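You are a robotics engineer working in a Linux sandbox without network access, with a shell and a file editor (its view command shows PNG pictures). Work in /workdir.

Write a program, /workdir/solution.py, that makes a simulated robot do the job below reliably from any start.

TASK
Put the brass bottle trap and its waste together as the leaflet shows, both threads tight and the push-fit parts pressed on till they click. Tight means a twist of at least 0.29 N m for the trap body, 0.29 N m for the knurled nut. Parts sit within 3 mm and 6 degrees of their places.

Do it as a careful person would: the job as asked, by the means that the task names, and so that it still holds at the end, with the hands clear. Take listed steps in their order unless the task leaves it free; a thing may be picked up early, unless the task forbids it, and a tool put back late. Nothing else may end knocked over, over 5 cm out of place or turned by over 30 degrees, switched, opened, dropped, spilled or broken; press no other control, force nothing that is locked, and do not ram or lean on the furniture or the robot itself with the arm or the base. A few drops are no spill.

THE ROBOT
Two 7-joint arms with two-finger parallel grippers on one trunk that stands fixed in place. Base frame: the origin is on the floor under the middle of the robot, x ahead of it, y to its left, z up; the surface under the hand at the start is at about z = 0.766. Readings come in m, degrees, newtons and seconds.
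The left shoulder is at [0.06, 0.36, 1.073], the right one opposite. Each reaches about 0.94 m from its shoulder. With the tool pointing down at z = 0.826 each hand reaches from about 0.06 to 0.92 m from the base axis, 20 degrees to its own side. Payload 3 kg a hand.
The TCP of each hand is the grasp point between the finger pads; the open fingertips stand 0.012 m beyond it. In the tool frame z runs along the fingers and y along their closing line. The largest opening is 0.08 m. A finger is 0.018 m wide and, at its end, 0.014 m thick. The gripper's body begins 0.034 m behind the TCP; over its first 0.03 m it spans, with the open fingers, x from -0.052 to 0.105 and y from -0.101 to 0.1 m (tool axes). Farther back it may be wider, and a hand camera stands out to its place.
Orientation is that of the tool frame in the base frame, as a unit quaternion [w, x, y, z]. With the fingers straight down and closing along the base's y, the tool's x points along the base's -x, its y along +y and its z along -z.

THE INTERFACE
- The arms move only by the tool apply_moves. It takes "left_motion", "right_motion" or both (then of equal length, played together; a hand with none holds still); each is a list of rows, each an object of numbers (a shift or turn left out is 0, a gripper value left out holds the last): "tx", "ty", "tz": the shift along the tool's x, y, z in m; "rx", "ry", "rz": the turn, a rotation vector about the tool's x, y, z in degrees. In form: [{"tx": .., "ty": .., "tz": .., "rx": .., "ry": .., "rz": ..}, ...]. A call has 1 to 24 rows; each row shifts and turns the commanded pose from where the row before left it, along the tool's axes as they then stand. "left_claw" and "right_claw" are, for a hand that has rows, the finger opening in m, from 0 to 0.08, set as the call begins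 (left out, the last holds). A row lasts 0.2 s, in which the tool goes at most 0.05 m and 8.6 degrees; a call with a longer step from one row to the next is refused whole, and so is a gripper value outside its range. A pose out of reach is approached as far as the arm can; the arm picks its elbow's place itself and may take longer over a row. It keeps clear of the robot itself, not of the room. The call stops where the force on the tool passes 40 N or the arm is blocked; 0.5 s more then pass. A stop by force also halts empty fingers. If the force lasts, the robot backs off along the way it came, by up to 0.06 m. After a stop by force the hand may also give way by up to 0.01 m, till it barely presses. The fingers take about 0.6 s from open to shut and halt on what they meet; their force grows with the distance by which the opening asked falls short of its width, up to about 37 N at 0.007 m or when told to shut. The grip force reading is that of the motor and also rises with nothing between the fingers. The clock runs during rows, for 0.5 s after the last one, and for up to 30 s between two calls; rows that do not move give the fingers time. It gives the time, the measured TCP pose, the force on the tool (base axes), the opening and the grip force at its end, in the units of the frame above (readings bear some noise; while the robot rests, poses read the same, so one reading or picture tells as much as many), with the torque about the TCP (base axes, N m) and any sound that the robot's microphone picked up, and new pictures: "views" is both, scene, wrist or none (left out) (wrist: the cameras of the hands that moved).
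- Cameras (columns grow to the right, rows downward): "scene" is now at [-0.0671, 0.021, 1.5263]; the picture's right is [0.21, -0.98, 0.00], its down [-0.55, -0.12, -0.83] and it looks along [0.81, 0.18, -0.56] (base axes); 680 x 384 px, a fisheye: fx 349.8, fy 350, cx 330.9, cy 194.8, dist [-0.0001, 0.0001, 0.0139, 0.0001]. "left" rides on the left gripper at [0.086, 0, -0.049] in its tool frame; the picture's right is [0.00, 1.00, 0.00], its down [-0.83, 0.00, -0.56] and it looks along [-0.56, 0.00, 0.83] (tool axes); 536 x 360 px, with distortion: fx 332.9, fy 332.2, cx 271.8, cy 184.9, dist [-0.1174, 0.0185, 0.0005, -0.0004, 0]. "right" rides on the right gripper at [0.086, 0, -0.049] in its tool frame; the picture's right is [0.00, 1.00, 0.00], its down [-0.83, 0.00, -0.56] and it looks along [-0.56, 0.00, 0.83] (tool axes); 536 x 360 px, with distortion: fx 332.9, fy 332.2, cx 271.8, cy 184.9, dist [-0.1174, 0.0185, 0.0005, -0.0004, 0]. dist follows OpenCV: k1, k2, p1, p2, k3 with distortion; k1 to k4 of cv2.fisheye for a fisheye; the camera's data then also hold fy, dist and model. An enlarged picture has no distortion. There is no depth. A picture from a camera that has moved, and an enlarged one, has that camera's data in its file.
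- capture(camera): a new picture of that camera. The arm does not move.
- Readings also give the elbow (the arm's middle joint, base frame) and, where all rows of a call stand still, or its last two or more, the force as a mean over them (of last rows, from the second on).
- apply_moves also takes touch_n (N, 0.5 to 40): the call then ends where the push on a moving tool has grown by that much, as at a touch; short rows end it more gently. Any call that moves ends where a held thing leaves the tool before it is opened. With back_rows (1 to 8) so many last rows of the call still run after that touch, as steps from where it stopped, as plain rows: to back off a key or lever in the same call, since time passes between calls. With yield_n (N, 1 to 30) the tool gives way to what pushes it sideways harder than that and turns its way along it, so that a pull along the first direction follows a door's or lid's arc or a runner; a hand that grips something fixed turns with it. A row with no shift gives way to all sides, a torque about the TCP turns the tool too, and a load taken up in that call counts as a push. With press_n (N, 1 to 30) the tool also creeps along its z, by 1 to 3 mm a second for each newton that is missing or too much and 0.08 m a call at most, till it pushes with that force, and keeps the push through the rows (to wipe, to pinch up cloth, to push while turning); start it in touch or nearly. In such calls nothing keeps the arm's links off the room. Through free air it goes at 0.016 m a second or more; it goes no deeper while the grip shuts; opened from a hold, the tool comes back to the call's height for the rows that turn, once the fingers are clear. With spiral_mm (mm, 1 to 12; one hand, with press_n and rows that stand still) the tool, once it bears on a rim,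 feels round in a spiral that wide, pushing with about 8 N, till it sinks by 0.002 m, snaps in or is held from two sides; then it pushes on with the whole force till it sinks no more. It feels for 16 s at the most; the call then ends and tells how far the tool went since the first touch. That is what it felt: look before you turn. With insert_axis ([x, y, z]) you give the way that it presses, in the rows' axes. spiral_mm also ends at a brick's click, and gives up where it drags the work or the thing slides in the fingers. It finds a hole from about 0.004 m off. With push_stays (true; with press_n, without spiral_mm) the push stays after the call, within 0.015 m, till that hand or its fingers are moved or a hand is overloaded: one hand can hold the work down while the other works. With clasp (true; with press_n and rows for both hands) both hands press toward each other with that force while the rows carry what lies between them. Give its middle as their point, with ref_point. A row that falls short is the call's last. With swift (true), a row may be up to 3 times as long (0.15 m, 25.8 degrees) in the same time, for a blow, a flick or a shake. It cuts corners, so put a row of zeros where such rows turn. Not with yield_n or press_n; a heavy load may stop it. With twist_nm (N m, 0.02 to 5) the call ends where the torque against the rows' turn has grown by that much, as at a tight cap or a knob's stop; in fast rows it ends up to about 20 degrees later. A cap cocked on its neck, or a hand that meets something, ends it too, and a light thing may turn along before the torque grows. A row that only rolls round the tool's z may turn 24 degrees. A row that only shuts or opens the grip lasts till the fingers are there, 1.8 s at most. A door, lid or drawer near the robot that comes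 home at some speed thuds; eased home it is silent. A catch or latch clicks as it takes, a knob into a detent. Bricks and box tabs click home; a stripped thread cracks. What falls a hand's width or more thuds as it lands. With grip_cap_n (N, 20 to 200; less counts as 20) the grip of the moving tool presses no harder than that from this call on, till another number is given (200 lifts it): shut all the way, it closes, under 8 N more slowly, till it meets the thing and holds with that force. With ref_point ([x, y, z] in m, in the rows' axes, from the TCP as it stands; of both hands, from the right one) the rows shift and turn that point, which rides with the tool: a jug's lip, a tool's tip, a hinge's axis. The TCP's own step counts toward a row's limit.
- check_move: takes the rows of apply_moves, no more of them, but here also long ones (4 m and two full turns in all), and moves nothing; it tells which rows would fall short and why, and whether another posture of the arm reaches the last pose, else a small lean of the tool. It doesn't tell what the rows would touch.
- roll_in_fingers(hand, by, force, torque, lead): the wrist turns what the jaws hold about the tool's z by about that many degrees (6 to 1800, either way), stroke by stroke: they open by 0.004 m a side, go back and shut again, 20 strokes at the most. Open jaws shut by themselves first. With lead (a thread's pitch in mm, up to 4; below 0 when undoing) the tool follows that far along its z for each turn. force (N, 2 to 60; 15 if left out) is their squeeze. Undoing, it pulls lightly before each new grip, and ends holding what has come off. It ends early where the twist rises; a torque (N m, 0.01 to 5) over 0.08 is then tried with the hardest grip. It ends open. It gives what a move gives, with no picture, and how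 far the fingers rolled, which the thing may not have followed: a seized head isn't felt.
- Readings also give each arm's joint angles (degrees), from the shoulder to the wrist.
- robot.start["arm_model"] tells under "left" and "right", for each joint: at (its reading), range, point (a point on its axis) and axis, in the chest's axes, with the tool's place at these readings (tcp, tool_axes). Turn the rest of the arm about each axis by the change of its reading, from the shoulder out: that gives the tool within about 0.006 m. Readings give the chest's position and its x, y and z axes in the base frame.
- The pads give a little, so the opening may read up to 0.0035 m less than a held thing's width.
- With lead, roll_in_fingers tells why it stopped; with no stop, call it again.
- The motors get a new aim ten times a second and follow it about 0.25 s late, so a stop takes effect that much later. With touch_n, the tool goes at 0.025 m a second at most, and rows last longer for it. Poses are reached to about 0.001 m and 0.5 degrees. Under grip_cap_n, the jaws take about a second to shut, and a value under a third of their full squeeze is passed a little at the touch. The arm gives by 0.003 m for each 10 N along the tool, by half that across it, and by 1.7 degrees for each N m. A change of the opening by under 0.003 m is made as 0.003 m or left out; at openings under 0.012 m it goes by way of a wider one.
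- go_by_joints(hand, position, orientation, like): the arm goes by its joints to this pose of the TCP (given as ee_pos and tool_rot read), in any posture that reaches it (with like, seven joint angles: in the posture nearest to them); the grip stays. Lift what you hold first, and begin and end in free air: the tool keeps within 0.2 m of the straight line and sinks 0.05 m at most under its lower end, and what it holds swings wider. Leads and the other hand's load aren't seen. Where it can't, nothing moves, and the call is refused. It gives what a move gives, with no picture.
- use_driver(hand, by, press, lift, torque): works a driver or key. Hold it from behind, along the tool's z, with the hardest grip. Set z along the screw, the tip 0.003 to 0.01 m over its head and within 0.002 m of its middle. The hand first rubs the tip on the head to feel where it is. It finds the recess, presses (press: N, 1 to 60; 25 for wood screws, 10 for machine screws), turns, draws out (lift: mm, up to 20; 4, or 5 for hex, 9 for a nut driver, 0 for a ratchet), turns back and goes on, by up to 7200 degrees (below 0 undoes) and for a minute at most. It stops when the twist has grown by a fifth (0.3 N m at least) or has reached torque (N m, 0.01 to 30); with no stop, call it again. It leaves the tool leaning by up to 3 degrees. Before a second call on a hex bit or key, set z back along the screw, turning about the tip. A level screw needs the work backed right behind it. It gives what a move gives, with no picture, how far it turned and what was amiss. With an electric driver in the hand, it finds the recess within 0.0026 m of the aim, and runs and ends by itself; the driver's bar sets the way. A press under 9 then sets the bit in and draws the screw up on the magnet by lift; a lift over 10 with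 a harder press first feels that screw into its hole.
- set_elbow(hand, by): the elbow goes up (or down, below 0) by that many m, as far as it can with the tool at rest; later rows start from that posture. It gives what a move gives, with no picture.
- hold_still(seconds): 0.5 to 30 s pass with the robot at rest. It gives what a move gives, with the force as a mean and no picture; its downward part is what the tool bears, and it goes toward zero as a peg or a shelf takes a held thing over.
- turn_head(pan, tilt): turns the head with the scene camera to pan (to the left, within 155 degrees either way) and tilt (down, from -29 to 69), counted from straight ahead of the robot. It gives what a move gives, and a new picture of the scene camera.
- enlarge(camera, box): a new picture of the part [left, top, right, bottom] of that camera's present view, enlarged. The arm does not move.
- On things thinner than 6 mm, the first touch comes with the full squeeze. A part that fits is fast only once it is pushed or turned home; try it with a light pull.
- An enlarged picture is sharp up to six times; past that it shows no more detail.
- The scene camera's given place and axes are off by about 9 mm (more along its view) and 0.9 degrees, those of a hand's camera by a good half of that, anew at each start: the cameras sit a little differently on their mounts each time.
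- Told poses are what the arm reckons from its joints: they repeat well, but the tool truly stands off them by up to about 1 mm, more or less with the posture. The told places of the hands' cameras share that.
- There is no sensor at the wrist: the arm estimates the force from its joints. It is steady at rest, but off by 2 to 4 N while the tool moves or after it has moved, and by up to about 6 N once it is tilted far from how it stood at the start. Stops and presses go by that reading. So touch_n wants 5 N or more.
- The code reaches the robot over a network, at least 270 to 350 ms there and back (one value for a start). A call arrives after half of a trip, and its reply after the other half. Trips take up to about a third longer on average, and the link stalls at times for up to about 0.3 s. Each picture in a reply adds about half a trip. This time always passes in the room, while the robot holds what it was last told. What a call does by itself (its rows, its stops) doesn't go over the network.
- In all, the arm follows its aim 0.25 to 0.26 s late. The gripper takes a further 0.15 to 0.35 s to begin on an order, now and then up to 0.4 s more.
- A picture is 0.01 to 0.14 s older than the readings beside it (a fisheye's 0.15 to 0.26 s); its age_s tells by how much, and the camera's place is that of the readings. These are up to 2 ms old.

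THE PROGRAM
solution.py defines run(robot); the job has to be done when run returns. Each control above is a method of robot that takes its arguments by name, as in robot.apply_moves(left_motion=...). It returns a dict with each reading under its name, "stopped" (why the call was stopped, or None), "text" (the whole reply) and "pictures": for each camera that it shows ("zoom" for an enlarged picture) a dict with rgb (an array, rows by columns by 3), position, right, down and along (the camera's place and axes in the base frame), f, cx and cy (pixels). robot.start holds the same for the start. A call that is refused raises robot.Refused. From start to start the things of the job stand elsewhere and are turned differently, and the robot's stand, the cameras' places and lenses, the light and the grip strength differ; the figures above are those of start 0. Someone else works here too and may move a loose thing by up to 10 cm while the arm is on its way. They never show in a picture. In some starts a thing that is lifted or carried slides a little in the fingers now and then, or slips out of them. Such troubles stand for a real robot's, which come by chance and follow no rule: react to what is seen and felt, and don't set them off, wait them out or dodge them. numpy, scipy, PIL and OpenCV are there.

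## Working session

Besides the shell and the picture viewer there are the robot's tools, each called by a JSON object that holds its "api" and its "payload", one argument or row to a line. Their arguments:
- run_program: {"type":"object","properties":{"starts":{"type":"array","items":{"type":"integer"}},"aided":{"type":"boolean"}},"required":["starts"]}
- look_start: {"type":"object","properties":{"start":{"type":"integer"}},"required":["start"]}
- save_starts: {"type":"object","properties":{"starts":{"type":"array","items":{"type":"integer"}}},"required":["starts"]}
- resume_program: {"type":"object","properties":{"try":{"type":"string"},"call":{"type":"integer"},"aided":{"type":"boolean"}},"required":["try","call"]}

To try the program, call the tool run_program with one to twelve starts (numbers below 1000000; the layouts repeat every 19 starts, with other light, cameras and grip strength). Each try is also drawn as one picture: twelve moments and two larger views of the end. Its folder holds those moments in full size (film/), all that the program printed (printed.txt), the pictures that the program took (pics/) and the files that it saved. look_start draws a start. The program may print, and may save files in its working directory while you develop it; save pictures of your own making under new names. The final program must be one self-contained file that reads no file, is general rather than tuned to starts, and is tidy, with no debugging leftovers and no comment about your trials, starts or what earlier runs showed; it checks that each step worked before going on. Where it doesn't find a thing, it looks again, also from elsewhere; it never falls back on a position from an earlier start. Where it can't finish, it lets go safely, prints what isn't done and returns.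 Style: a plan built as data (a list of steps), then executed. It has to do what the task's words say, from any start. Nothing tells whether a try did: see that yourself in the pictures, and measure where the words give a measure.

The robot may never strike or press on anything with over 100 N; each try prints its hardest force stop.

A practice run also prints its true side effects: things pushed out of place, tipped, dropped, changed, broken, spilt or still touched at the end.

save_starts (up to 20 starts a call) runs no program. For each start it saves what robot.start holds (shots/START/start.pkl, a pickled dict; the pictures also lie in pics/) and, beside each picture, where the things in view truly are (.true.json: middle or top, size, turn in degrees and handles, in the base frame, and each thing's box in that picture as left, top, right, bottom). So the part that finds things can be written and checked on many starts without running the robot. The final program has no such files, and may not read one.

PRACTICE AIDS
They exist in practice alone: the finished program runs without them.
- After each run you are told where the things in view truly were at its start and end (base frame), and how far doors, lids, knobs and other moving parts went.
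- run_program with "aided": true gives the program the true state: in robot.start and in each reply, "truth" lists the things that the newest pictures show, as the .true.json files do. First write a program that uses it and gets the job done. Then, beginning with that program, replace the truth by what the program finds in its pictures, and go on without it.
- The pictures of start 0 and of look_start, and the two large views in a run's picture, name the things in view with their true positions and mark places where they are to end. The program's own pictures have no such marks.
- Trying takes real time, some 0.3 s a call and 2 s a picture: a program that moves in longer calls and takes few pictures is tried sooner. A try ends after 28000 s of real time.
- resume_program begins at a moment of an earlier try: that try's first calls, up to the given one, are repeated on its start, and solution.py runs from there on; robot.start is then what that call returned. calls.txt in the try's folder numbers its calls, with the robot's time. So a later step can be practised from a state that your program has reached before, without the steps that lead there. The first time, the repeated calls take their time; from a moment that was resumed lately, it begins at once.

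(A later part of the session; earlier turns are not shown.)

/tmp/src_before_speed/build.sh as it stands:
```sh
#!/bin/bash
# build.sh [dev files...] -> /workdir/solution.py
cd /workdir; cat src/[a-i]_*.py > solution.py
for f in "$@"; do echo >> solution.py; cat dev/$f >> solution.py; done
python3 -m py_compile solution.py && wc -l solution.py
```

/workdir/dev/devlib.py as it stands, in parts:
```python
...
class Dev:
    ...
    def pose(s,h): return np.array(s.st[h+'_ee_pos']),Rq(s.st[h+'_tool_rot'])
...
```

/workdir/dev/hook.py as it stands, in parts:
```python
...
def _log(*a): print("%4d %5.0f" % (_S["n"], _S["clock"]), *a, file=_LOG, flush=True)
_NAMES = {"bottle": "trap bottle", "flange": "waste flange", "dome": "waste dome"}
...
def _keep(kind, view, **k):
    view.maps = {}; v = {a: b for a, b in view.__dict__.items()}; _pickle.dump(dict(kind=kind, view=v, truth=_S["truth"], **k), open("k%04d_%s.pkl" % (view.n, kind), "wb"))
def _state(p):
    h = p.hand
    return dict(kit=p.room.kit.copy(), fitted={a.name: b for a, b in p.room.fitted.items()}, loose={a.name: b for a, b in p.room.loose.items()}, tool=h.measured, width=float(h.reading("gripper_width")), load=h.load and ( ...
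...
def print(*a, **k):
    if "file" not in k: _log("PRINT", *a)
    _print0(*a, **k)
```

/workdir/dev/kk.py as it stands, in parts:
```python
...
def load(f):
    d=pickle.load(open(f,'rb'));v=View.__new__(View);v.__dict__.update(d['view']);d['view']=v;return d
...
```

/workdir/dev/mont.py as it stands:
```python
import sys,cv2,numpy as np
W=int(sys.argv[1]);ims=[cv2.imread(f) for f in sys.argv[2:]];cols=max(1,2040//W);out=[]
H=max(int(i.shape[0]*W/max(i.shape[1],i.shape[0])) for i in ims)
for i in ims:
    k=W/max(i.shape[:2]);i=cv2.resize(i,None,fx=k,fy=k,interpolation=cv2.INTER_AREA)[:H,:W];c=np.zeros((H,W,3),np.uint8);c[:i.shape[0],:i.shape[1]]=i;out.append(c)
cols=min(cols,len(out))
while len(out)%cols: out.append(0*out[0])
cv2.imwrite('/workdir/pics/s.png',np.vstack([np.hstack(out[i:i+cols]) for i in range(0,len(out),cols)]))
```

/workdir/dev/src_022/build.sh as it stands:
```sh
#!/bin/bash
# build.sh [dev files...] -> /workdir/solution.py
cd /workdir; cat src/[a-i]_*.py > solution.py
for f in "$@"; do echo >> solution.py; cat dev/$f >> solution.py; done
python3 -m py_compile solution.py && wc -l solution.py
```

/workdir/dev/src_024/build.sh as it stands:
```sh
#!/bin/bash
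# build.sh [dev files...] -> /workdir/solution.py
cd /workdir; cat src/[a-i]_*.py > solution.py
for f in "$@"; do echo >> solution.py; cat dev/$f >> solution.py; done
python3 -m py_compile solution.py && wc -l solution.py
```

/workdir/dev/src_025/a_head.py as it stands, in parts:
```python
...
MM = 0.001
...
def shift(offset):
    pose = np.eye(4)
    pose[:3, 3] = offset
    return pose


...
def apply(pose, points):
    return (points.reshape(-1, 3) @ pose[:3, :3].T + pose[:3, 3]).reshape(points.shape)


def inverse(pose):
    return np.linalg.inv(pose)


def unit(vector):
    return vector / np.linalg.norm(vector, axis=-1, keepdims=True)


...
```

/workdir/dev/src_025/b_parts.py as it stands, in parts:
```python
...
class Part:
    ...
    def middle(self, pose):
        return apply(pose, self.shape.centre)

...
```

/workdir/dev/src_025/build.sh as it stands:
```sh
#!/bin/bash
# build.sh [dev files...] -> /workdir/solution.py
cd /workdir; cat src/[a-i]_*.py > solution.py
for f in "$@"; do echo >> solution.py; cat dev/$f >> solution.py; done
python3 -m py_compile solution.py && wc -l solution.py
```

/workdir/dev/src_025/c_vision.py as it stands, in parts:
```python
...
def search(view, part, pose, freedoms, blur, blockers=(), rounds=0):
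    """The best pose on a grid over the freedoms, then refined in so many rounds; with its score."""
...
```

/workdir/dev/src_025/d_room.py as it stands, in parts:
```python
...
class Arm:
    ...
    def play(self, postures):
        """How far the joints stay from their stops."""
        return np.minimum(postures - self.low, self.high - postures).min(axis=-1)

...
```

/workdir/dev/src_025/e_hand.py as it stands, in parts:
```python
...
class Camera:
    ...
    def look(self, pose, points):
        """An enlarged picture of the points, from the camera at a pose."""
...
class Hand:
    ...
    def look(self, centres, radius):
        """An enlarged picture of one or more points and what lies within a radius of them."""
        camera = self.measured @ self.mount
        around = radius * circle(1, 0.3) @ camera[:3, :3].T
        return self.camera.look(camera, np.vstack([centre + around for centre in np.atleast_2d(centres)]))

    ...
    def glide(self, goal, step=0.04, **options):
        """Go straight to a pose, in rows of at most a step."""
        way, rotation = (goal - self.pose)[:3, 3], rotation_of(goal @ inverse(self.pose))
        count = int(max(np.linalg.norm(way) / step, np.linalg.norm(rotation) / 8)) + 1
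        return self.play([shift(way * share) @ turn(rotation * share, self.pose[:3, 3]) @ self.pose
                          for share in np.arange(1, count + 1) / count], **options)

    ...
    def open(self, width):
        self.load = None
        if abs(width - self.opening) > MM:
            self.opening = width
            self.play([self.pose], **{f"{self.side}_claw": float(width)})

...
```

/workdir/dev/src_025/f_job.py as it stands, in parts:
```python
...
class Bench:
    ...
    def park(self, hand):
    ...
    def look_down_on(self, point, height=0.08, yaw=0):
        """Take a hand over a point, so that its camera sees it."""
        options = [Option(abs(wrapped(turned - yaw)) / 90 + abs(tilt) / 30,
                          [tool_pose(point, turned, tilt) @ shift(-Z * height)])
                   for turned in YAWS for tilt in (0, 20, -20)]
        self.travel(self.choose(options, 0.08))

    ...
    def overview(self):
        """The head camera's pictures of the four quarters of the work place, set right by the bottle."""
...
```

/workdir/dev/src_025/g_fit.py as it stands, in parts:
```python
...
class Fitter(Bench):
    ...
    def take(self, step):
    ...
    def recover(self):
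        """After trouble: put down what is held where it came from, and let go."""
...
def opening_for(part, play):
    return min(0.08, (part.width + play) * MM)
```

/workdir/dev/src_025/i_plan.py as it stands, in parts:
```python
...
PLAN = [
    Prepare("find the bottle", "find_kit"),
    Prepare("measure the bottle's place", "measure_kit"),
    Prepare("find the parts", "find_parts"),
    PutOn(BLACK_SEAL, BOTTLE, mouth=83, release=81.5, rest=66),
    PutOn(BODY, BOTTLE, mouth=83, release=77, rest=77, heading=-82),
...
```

```bash
cd /workdir; awk '$1>=274 && $1<=346' runs/026_start208/log.txt | grep -E "touch_n|PRESS|INSPECT|LINEUP|====" | cut -c1-250; echo; grep -hE "touch_n': 31" runs/02[456]_start*/log.txt | sed -E 's/.*\[ *([0-9.]+) +(-?[0-9.]+) +([0-9.]+) *\] y(\S+) l(\S+) F (\[[^]]*\]).* w([0-9.]+) q \[[^]]*\] ?(.*)/\3 w\7 l\5 \6 \8/' | sed -E 's/stopped in row ([0-9]+).*hand\): /row\1 /' | cut -c1-130 | sort | awk '{print}' | head -120
```

```text
 277   648 LINEUP waste body 0.58 0.55 0.57 in-hand change [0.39 0.81 0.  ] foot [0.73 0.98 0.  ] [ 0.37 -0.78 -0.1 ] mid [ 682.58   75.48 1037.3 ] lean 1.0 head -10.2 foot 1012.3 
 279   655     apply r 12 {'touch_n': 8} [ 683.4   75.  1004.7] y49.9 l14.3 F [0.0, -0.2, 4.1] M [0.12, 0.09, -0.03] w57.4 q [ 27  35   9  83  -1  49 -15]  
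 280   658     apply r 12 {'touch_n': 31} [ 683.5   75.5 1002.7] y50.0 l14.9 F [-0.7, -0.8, 17.6] M [0.11, 0.2, 0.08] w57.4 q [ 27  35   9  84  -1  48 -15]  
 283   662 INSPECT waste body 0.50 0.53 0.30 0.21 mid [683.63  76.24 986.7 ] lean 0.0 head -10.0 foot 961.7 height 187.0 
 288   677     apply r 19 {'touch_n': 31} [ 683.7   76.6 1025. ] y60.0 l0.5 F [-1.8, -1.7, 20.5] M [0.01, 0.15, -0.08] w24.2 q [ 34  44   2  60  -1  76 -24]  
 290   680 PRESSED waste body True
 291   680 INSPECT waste body 0.58 0.60 0.60 0.46 mid [683.54  76.31 987.3 ] lean 0.0 head -10.0 foot 962.3 height 187.6 
 295   692     apply r 19 {'touch_n': 31} [ 683.3   76.  1025.1] y60.0 l0.5 F [-1.2, -1.8, 21.4] M [-0.1, 0.47, -0.03] w24.2 q [ 34  44   2  60  -2  76 -24]  
 297   695 PRESSED waste body True
 298   695 INSPECT waste body 0.60 0.62 0.62 0.36 mid [683.16  76.15 987.58] lean 0.0 head -10.0 foot 962.6 height 187.9 
 298   695 ===== 11 put the white seal on the waste body cpu 189 real 1794
 306   711     apply r 6 {'touch_n': 7} [ 650.4 -155.1  800.6] y50.2 l0.3 F [1.2, 0.9, 0.2] M [0.09, 0.14, -0.05] w24.2 q [ 18  36   2 110  -2  34 -30]  
 307   713     apply r 6 {'touch_n': 7} [ 650.6 -155.2  798.1] y50.2 l0.3 F [-1.3, 0.0, 2.0] M [0.22, -0.13, -0.09] w24.2 q [ 18  36   2 110  -2  34 -30] stopped in row 5 (right hand): the force on the tool changed by as muc 
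 308   714     apply r 4 {'touch_n': 7} [ 650.8 -155.1  798.1] y50.2 l0.3 F [-0.8, 0.6, 2.1] M [0.13, -0.05, -0.12] w24.2 q [ 18  36   2 110  -2  34 -30] stopped in row 4 (right hand): the force on the tool changed by as muc 
 313   724 LINEUP white seal 0.48 0.48 0.49 in-hand change [0.65 0.49 0.31] foot [0.71 0.54 0.31] [ 0.96 -1.13 -0.02] mid [ 683.76   76.44 1049.75] lean 1.5 head -39.8 foot 1046.8 
 315   729     apply r 8 {'touch_n': 6} [ 687.9   52.5 1025.2] y10.2 l1.1 F [0.9, 0.1, 4.8] M [-0.01, 0.36, 0.12] w9.0 q [34 43 -1 62  1 77 23]  
 318   732 INSPECT white seal 0.71 0.71 0.71 0.71 0.30 0.29 mid [ 682.32   74.86 1011.09] lean 0.0 head -39.9 foot 1008.1 height 233.4 
 318   732 ===== 12 put the flange on the waste body till it clicks cpu 199 real 1889
 326   753     apply r 7 {'touch_n': 7} [ 632.5 -229.6  793. ] y29.8 l0.0 F [1.3, 1.0, 0.2] M [0.15, 0.09, 0.03] w71.1 q [ 14  33  -1 118   1  29 -18]  
 331   763 LINEUP flange 0.63 0.54 0.62 in-hand change [-0.44  0.51 -0.  ] foot [-0.41  0.55  0.  ] [ 0.26 -0.19  0.  ] mid [ 685.47   78.99 1055.5 ] lean 0.3 head 30.0 foot 1046.5 
 333   768     apply r 10 {'touch_n': 8} [ 683.6   76.1 1025. ] y60.0 l0.2 F [0.9, -0.1, 1.9] M [0.06, 0.2, 0.03] w56.8 q [ 34  44   2  59  -2  77 -24] stopped in row 8 (right hand): the force on the tool changed by as muc 
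 334   770     apply r 6 {'touch_n': 8} [ 684.5   75.9 1025. ] y60.0 l0.3 F [0.4, -0.9, 1.8] M [0.2, 0.1, 0.01] w56.8 q [ 34  45   2  58  -2  77 -24] stopped in row 5 (right hand): the force on the tool changed by as muc 
 335   775     apply r 22 {'touch_n': 31} [ 685.6   75.5 1021.6] y60.0 l1.4 F [1.9, -3.7, 26.1] M [-0.14, -0.29, -0.04] w56.8 q [ 34  44   2  61  -2  74 -24]  
 338   779 INSPECT flange 0.65 0.66 0.66 0.64 0.40 0.64 mid [ 681.75   75.25 1011.12] lean 0.0 head 30.1 foot 1002.1 height 227.4 
 343   796     apply r 21 {'touch_n': 31} [ 683.6   76.9 1030.2] y59.9 l0.5 F [0.4, 0.2, 20.7] M [0.06, 0.25, 0.05] w27.7 q [ 33  44   3  59  -2  76 -24]  ['heard: snap, snap']
 345   798 PRESSED flange True
 346   798 INSPECT flange 0.66 0.65 0.66 0.65 0.66 0.64 mid [ 682.79   75.22 1009.66] lean 0.0 head 30.1 foot 1000.7 height 226.0 
 346   798 ===== 13 put the hair catcher on the flange cpu 216 real 2058

1000.4 w57.5 l14.5 [-2.7, -0.6, 17.0]  
1000.5 w57.6 l14.3 [-1.6, 0.7, 19.1]  
1000.6 w57.5 l14.4 [-1.5, -0.1, 19.4]  
1001.3 w57.1 l15.7 [0.7, -3.2, 17.4]  
1001.3 w57.4 l15.0 [-2.4, -1.7, 16.4]  
1001.7 w56.8 l14.2 [-2.4, -2.6, 18.6]  ['heard: snap']
1001.7 w57.5 l14.4 [-2.6, -2.1, 19.9]  ['heard: snap']
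1002.1 w57.4 l13.9 [-2.2, -1.2, 21.7]  ['heard: snap']
1002.4 w56.6 l16.1 [-4.4, -3.1, 22.6]  ['heard: snap']
1002.7 w57.4 l14.9 [-0.7, -0.8, 17.6]  
1003.1 w57.4 l14.5 [1.5, -0.5, 19.4]  
1003.5 w57.4 l15.1 [-3.0, -2.7, 20.8]  ['heard: snap']
1003.6 w57.4 l15.3 [-2.6, 1.7, 20.1]  ['heard: snap']
1004. w57.4 l15.4 [-1.1, -1.8, 16.2]  
1004. w57.5 l15.3 [-2.1, -1.7, 21.0]  ['heard: snap']
1004.4 w57.5 l14.7 [-3.3, -2.3, 20.2]  ['heard: snap']
1005.8 w57.4 l13.5 [0.8, -0.4, 18.3]  
1014.9 w57.8 l0.3 [-1.2, -2.9, 16.6]  ['heard: snap']
1017.3 w57.3 l0.7 [-2.0, -0.5, 24.7]  ['heard: snap']
1017.4 w57.5 l0.7 [-2.4, -0.2, 22.1]  ['heard: snap']
1017.6 w56.8 l0.5 [0.3, -3.4, 22.5]  ['heard: snap']
1017.8 w57.4 l1.1 [-2.8, -0.8, 22.6]  ['heard: snap']
1018.1 w57.3 l0.6 [-2.9, -6.8, 22.9]  ['heard: snap']
1018.1 w57.6 l0.7 [-2.6, -3.3, 23.4]  
1018.3 w57.5 l0.6 [-2.8, -3.0, 25.5]  
1018.6 w57.3 l0.6 [-4.4, -2.3, 22.4]  
1018.7 w56.8 l0.4 [-5.8, -2.4, 24.0]  ['heard: snap']
1019. w57.5 l0.3 [-3.0, -0.8, 21.3]  
1021.6 w56.8 l1.4 [1.9, -3.7, 26.1]  
1022.4 w57.0 l2.1 [-4.0, -3.1, 31.9]  
1023. w56.4 l1.7 [-3.2, -5.1, 27.3]  
1023.4 w57.2 l0.8 [-0.4, 0.2, 1.5] row20 the force on the tool changed by as mu 
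1023.7 w23.8 l0.1 [-4.3, -3.5, 21.1]  ['heard: snap']
1023.7 w57.0 l1.1 [-0.4, 1.1, 3.5] row20 the force on the tool changed by as muc 
1023.9 w23.8 l0.5 [-2.5, -3.9, 23.7]  ['heard: snap']
1024.1 w24.0 l0.5 [-1.6, 2.7, 21.5]  ['heard: snap']
1024.1 w24.4 l0.3 [-1.2, -3.0, 21.3]  ['heard: snap']
1024.2 w23.7 l0.7 [-3.1, -4.8, 20.9]  ['heard: snap']
1024.4 w23.8 l0.7 [-2.4, -3.0, 19.7]  ['heard: snap']
1024.5 w28.1 l0.3 [-1.9, -1.8, 15.6]  
1024.6 w28.1 l0.3 [-2.5, -2.8, 14.6]  
1025. w24.2 l0.5 [-1.8, -1.7, 20.5]  
1025.1 w24.2 l0.5 [-1.2, -1.8, 21.4]  
1025.2 w23.8 l0.6 [-0.8, -2.0, 21.3]  ['heard: snap']
1030.1 w28.1 l0.3 [-2.8, 2.9, 22.9]  ['heard: snap']
1030.2 w27.7 l0.5 [0.4, 0.2, 20.7]  ['heard: snap, snap']
1030.2 w28.3 l0.3 [-2.3, -3.1, 25.6]  ['heard: snap']
1030.3 w28.5 l0.3 [-1.3, -1.1, 24.6]  ['heard: snap']
1030.4 w28.3 l0.4 [-3.5, -2.7, 23.6]  ['heard: snap']
1030.6 w28.3 l0.2 [-2.8, -4.1, 21.2]  ['heard: snap']
1030.6 w28.3 l0.2 [-3.0, -3.4, 25.0]  ['heard: snap']
1030.8 w28.6 l0.3 [-2.5, -2.7, 21.7]  ['heard: snap']
1031. w28.6 l0.4 [-2.2, -3.2, 21.3]  ['heard: snap']
1039.3 w52.8 l1.6 [-0.7, -1.8, 22.6]  ['heard: snap']
1039.9 w53.0 l0.4 [-0.5, -3.0, 21.4]  ['heard: snap']
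1040.6 w52.8 l2.2 [-4.5, -0.4, 23.6]  ['heard: snap']
1040.7 w52.6 l0.3 [-1.6, -2.6, 22.0]  ['heard: snap']
1040.8 w52.4 l15.5 [-3.6, -1.9, 20.9]  ['heard: snap']
1040.8 w52.7 l0.7 [-1.1, -5.1, 24.1]  ['heard: snap']
1041.1 w52.4 l0.6 [-0.4, -1.5, 25.1]  ['heard: snap']
1041.2 w52.6 l0.8 [-1.2, -4.4, 23.9]  ['heard: snap']
1041.6 w52.8 l1.3 [-0.6, -1.6, 20.7]  ['heard: snap']
1042. w52.4 l15.1 [-0.7, -2.7, 21.3]  ['heard: snap']
1042. w52.5 l15.8 [1.4, 2.2, 19.8]  ['heard: snap']
1042.3 w52.6 l15.4 [-1.4, -1.8, 20.2]  ['heard: snap']
1042.5 w52.7 l15.6 [-2.7, -1.5, 18.9]  ['heard: snap']
1043.1 w52.8 l15.3 [-2.3, -0.7, 19.0]  ['heard: snap']
1043.3 w52.4 l15.1 [-2.5, -1.4, 21.9]  ['heard: snap']
1043.4 w52.8 l16.0 [-2.7, -1.3, 20.2]  ['heard: snap']
1043.8 w52.4 l13.4 [1.1, -0.2, 22.0]  ['heard: snap']
```

```bash
cd /workdir; python3 dev/mont.py 640 runs/026_start212/v0298_inspect.jpg runs/026_start212/v0300_inspect.jpg runs/026_start212/v0308_inspect.jpg runs/026_start211/v03{07,08,06}_inspect.jpg 2>&1 | tail -1; ls runs/026_start211/v03* runs/026_start212/v029*; ls runs/026_start212/film | head -20
```

```text
AttributeError: 'NoneType' object has no attribute 'shape'
runs/026_start211/v0300_lineup.jpg
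runs/026_start211/v0308_inspect.jpg
runs/026_start211/v0313_examine.jpg
runs/026_start211/v0315_examine.jpg
runs/026_start211/v0323_lineup.jpg
runs/026_start211/v0328_inspect.jpg
runs/026_start211/v0332_examine.jpg
runs/026_start211/v0334_examine.jpg
runs/026_start211/v0341_lineup.jpg
runs/026_start211/v0347_inspect.jpg
runs/026_start212/v0298_inspect.jpg
00_0s.png
01_26s.png
02_57s.png
03_119s.png
04_164s.png
05_205s.png
06_256s.png
07_330s.png
08_414s.png
09_570s.png
10_706s.png
11_851s.png
```

```bash
cd /workdir; python3 dev/mont.py 640 runs/026_start212/v0298_inspect.jpg runs/026_start212/v0300_inspect.jpg runs/026_start211/v0308_inspect.jpg runs/026_start212/film/11_851s.png; python3 - <<'E'
import re,glob
for f in sorted(glob.glob('/workdir/runs/0[12]*/log.txt')):
    L=open(f).read().split('\n');step='';grip=None;dev=False
    for i,l in enumerate(L):
        if '=====' in l: step=' '.join(l.split()[5:8])
        if 'DEV drop' in l: dev=True
        m=re.search(r'\[ *(-?[\d.]+) +(-?[\d.]+) +(-?[\d.]+) *\] y',l)
        if 'grip_cap' in l and m: grip=[float(x) for x in m.groups()];t0=int(l.split()[1]);dev=False
        if ('left the tool' in l or ('it slipped' in l and 'PRINT' in l and not any('left the tool' in x for x in L[i-3:i]))) and not dev and grip:
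            ll=l if m else [x for x in L[i-4:i] if '] y' in x][-1]
            p=[float(x) for x in re.search(r'\[ *(-?[\d.]+) +(-?[\d.]+) +(-?[\d.]+) *\] y',ll).groups()]
            nxt=[x for x in L[i:] if 'EXAMINE' in x and 'None' not in x][:1]
            print(f[14:-8],step,'dt',int(l.split()[1])-t0,'d',[round(a-b) for a,b in zip(p,grip)],ll.split()[2],'thud' if 'thud' in ll else '',re.sub(r'.*mid','',nxt[0])[:110] if nxt else '')
E
```

```text
017_start0 the black seal dt 2 d [0, -4, 30] apply   [583.35 127.78 850.62] lean 0.0 head 1.3 foot 848.1 TRUE [0.583, 0.125, 0.847] yaw -91.0 tilt 4 z [0.843, 0.8
017_start0 the black seal dt 2 d [-4, 1, 29] apply  
018_start0 the trap body dt 2 d [0, 1, 30] apply   [684.38 292.64 807.9 ] lean 0.0 head -90.2 foot 774.9 TRUE [0.683, 0.276, 0.808] yaw -90.0 tilt 0 z [0.775, 0
018_start12 the white seal dt 14 d [53, 211, 232] apply   [ 636.64 -180.8   784.1 ] lean 0.0 head 0.0 foot 775.1 TRUE [0.634, -0.18, 0.784] yaw -90.0 tilt 0 z [0.775, 
021_start12 the flange on dt 2 d [0, 0, 30] apply   [ 635.06 -181.86  784.  ] lean 0.0 head 0.0 foot 775.0 TRUE [0.633, -0.181, 0.784] yaw -91.0 tilt 0 z [0.775,
021_start2 the waste body dt 2 d [0, 0, 30] apply   [534.5   -1.24 799.  ] lean 0.0 head 0.0 foot 774.0 TRUE [0.535, -0.001, 0.8] yaw -92.0 tilt 0 z [0.775, 0.82
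021_start2 the white seal dt 5 d [-1, 0, 171] apply   [548.7  -94.49 785.82] lean 15.9 head 0.2 foot 782.9 TRUE [0.549, -0.094, 0.786] yaw -102.0 tilt 16 z [0.775,
021_start2 the white seal dt 6 d [2, 2, 230] go_by thud  [543.02 -91.03 787.05] lean 9.0 head -0.1 foot 784.1 TRUE [0.543, -0.091, 0.787] yaw -102.0 tilt 9 z [0.779, 
022_start127 the black seal dt 8 d [50, -128, 110] go_by   [683.4  191.82 807.7 ] lean 0.0 head -91.8 foot 774.7 TRUE [0.683, 0.174, 0.808] yaw -90.0 tilt 0 z [0.775, 0
023_start6 the black seal dt 14 d [-210, -38, -75] apply   [487.22 126.08 768.1 ] lean 0.0 head 0.0 foot 765.6 TRUE [0.488, 0.128, 0.768] yaw -8.0 tilt 180 z [0.766, 0.
025_start203 the knurled nut dt 5 d [0, -1, 182] apply thud  [ 619.17 -165.55  784.4 ] lean 0.0 head 0.0 foot 774.9 
025_start204 the knurled nut dt 2 d [0, 0, 30] apply   [ 669.67 -116.01  783.7 ] lean 0.0 head 0.0 foot 774.2 
026_start207 the inlet tube dt 1 d [-1, 0, 30] apply   [806.79 183.04 830.  ] lean 0.0 head 0.0 foot 775.0 
026_start212 the flange on dt 5 d [0, -1, 230] apply thud  [ 618.53 -140.72  792.9 ] lean 0.0 head 0.0 foot 774.9 
```

View /workdir/pics/s.png

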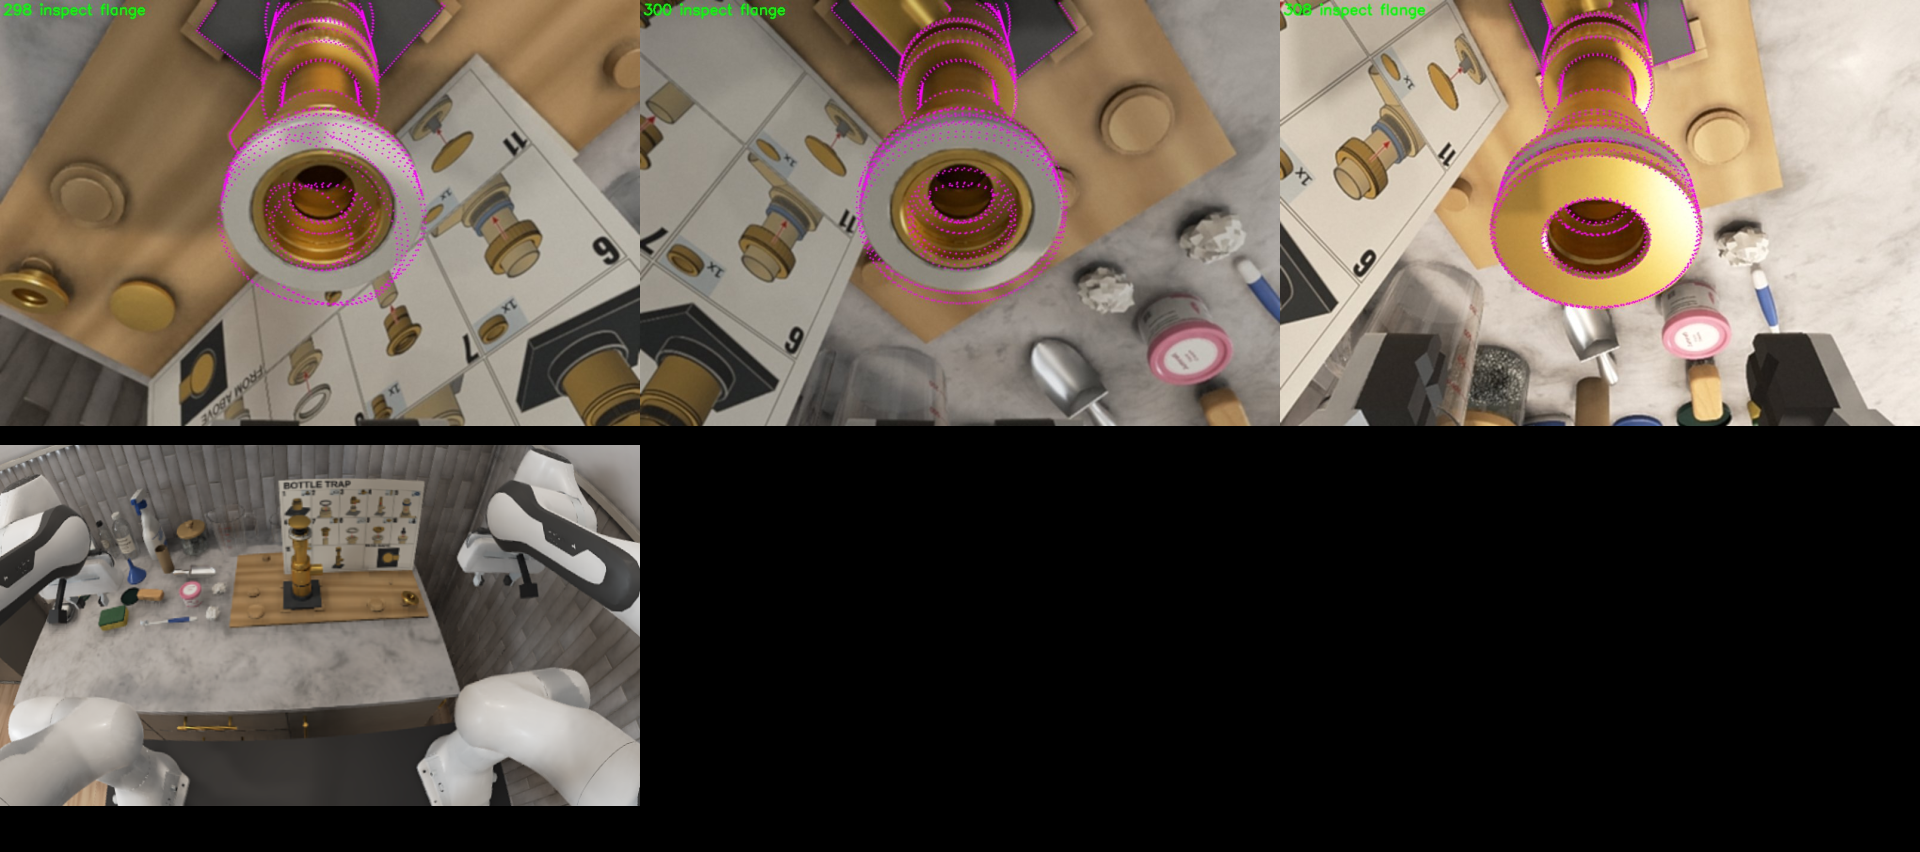

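```bash
cd /workdir; cat dev/kk.py; cat > dev/fall.py <<'E'
# ================================================================ development: how do dropped parts land?
_rng = np.random.default_rng(int(_time.time() * 1000) % 2**31)
@dataclass
class Fall:
    step: object
    words = "drop"
    def do(s, p):
        part, room = s.step.part, p.room
        try: p.take(s.step)
        except Trouble as e:
            _log("PRINT no take", part.name, e); p.recover(); p.origin = None; return
        hand = p.hand; start = hand.pose[:3, 3].copy(); home = p.origin[1]
        h = _rng.uniform(0.5, 1) * (s.step.mouth + 35) * MM - 0.03
        hand.glide(shift(Z * max(0.02, h - 0.04)) @ hand.pose)
        v = Z * 0.012; share = 0
        if _rng.uniform() < 0.35:
            way = (room.kit[:3, 3] - start) * [1, 1, 0]; share = _rng.uniform(0.1, 0.5); v = unit(way) * 0.012
            hand.glide(shift(way * share + Z * 0.04) @ hand.pose)
        at = (hand.pose @ hand.load[1])[:3, 3] - home[:3, 3]; hand.load = None
        hand.play([shift(v * i) @ hand.pose for i in (1, 2, 3)], **{hand.side + "_claw": float(hand.grasped + 0.008)})
        hand.play([hand.pose] * 8)
        p.origin, p.failed_grips = None, []
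        p.robot.capture(camera="scene")
        t = [t for t in _S["truth"] if t["name"] == _NAMES.get(part.name, part.name)]
        if not t:
            p.park(hand); p.robot.capture(camera="scene"); t = [t for t in _S["truth"] if t["name"] == _NAMES.get(part.name, part.name)]
        if not t: _log("FALL", part.name, "unseen"); return
        t = t[0]; c = np.array(t["centre"])
        _log("FALL", part.name, "from", (at * 1e3).round(), "moved", ((c - part.middle(home)) * 1e3).round(), "tilt", t["tilt"], "kit", (apply(inverse(room.kit), c) * 1e3).round())
        room.loose[part] = shift(c - part.shape.centre)
        try:
            for height, yaw in (0.14 + part.shape.height / 2, 0), (0.08, 60):
                p.look_down_on(c, height, yaw); p.hand.open(opening_for(part, 14))
                view = p.hand.look(c, part.shape.reach + 0.035); _keep("fallen", view, part=part.name, state=_state(p), home=home)
        except Trouble as e: _log("PRINT no look", e)
@dataclass
class Over:
    words = "overview"
    def do(s, p):
        for v in p.overview(): _keep("over", v, state=_state(p))
PLAN[3:] = [Fall(s) for s in PLAN if isinstance(s, PutOn) and not s.part.wall] + [Over(), PLAN[-1]]
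TRIES = 1
E
src/build.sh hook.py fall.py
```

```text
"""load kept views with the current source"""
import sys,pickle,glob,numpy as np,cv2,types
src=''.join(open(f).read() for f in sorted(glob.glob('/workdir/src/[a-i]_*.py')))
S=types.ModuleType('S');sys.modules['S']=S;exec(compile(src,'S','exec'),S.__dict__)
globals().update({k:v for k,v in S.__dict__.items() if not k.startswith('__')})
np.set_printoptions(precision=2,suppress=True,linewidth=200)
PARTS={p.name:p for p in [BOTTLE]+LOOSE_PARTS}
NAMES={"bottle":"trap bottle","flange":"waste flange","dome":"waste dome"}
def load(f):
    d=pickle.load(open(f,'rb'));v=View.__new__(View);v.__dict__.update(d['view']);d['view']=v;return d
def truth(d,part):
    for t in d['truth'] or []:
        if t['name']==NAMES.get(part.name,part.name): return t
def draw(view,items,k=3,crop=None):
    im=cv2.resize(view.rgb,None,fx=k,fy=k,interpolation=cv2.INTER_CUBIC);us=[]
    for (part,T,bl),c in zip(items,[(255,0,255),(0,255,0),(0,255,255)]*3):
        u=view.project(outline(view,part,T,bl,4)[0]);us.append(u)
        for p in u: cv2.circle(im,(int((k*p[0]+(k-1)/2)*8),int((k*p[1]+(k-1)/2)*8)),8,c,-1,cv2.LINE_AA,shift=3)
    if crop is not None:
        lo=np.maximum(us[0].min(0)*k-crop,0).astype(int);hi=(us[0].max(0)*k+crop).astype(int);im=im[lo[1]:hi[1],lo[0]:hi[0]]
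    return im
def show(ims,W=1000):
    for i,im in enumerate(ims): cv2.imwrite('/tmp/_m%d.png'%i,im[...,::-1])
    import subprocess;subprocess.run(['python3','/workdir/dev/mont.py',str(W)]+['/tmp/_m%d.png'%i for i in range(len(ims))])
2005 solution.py
```

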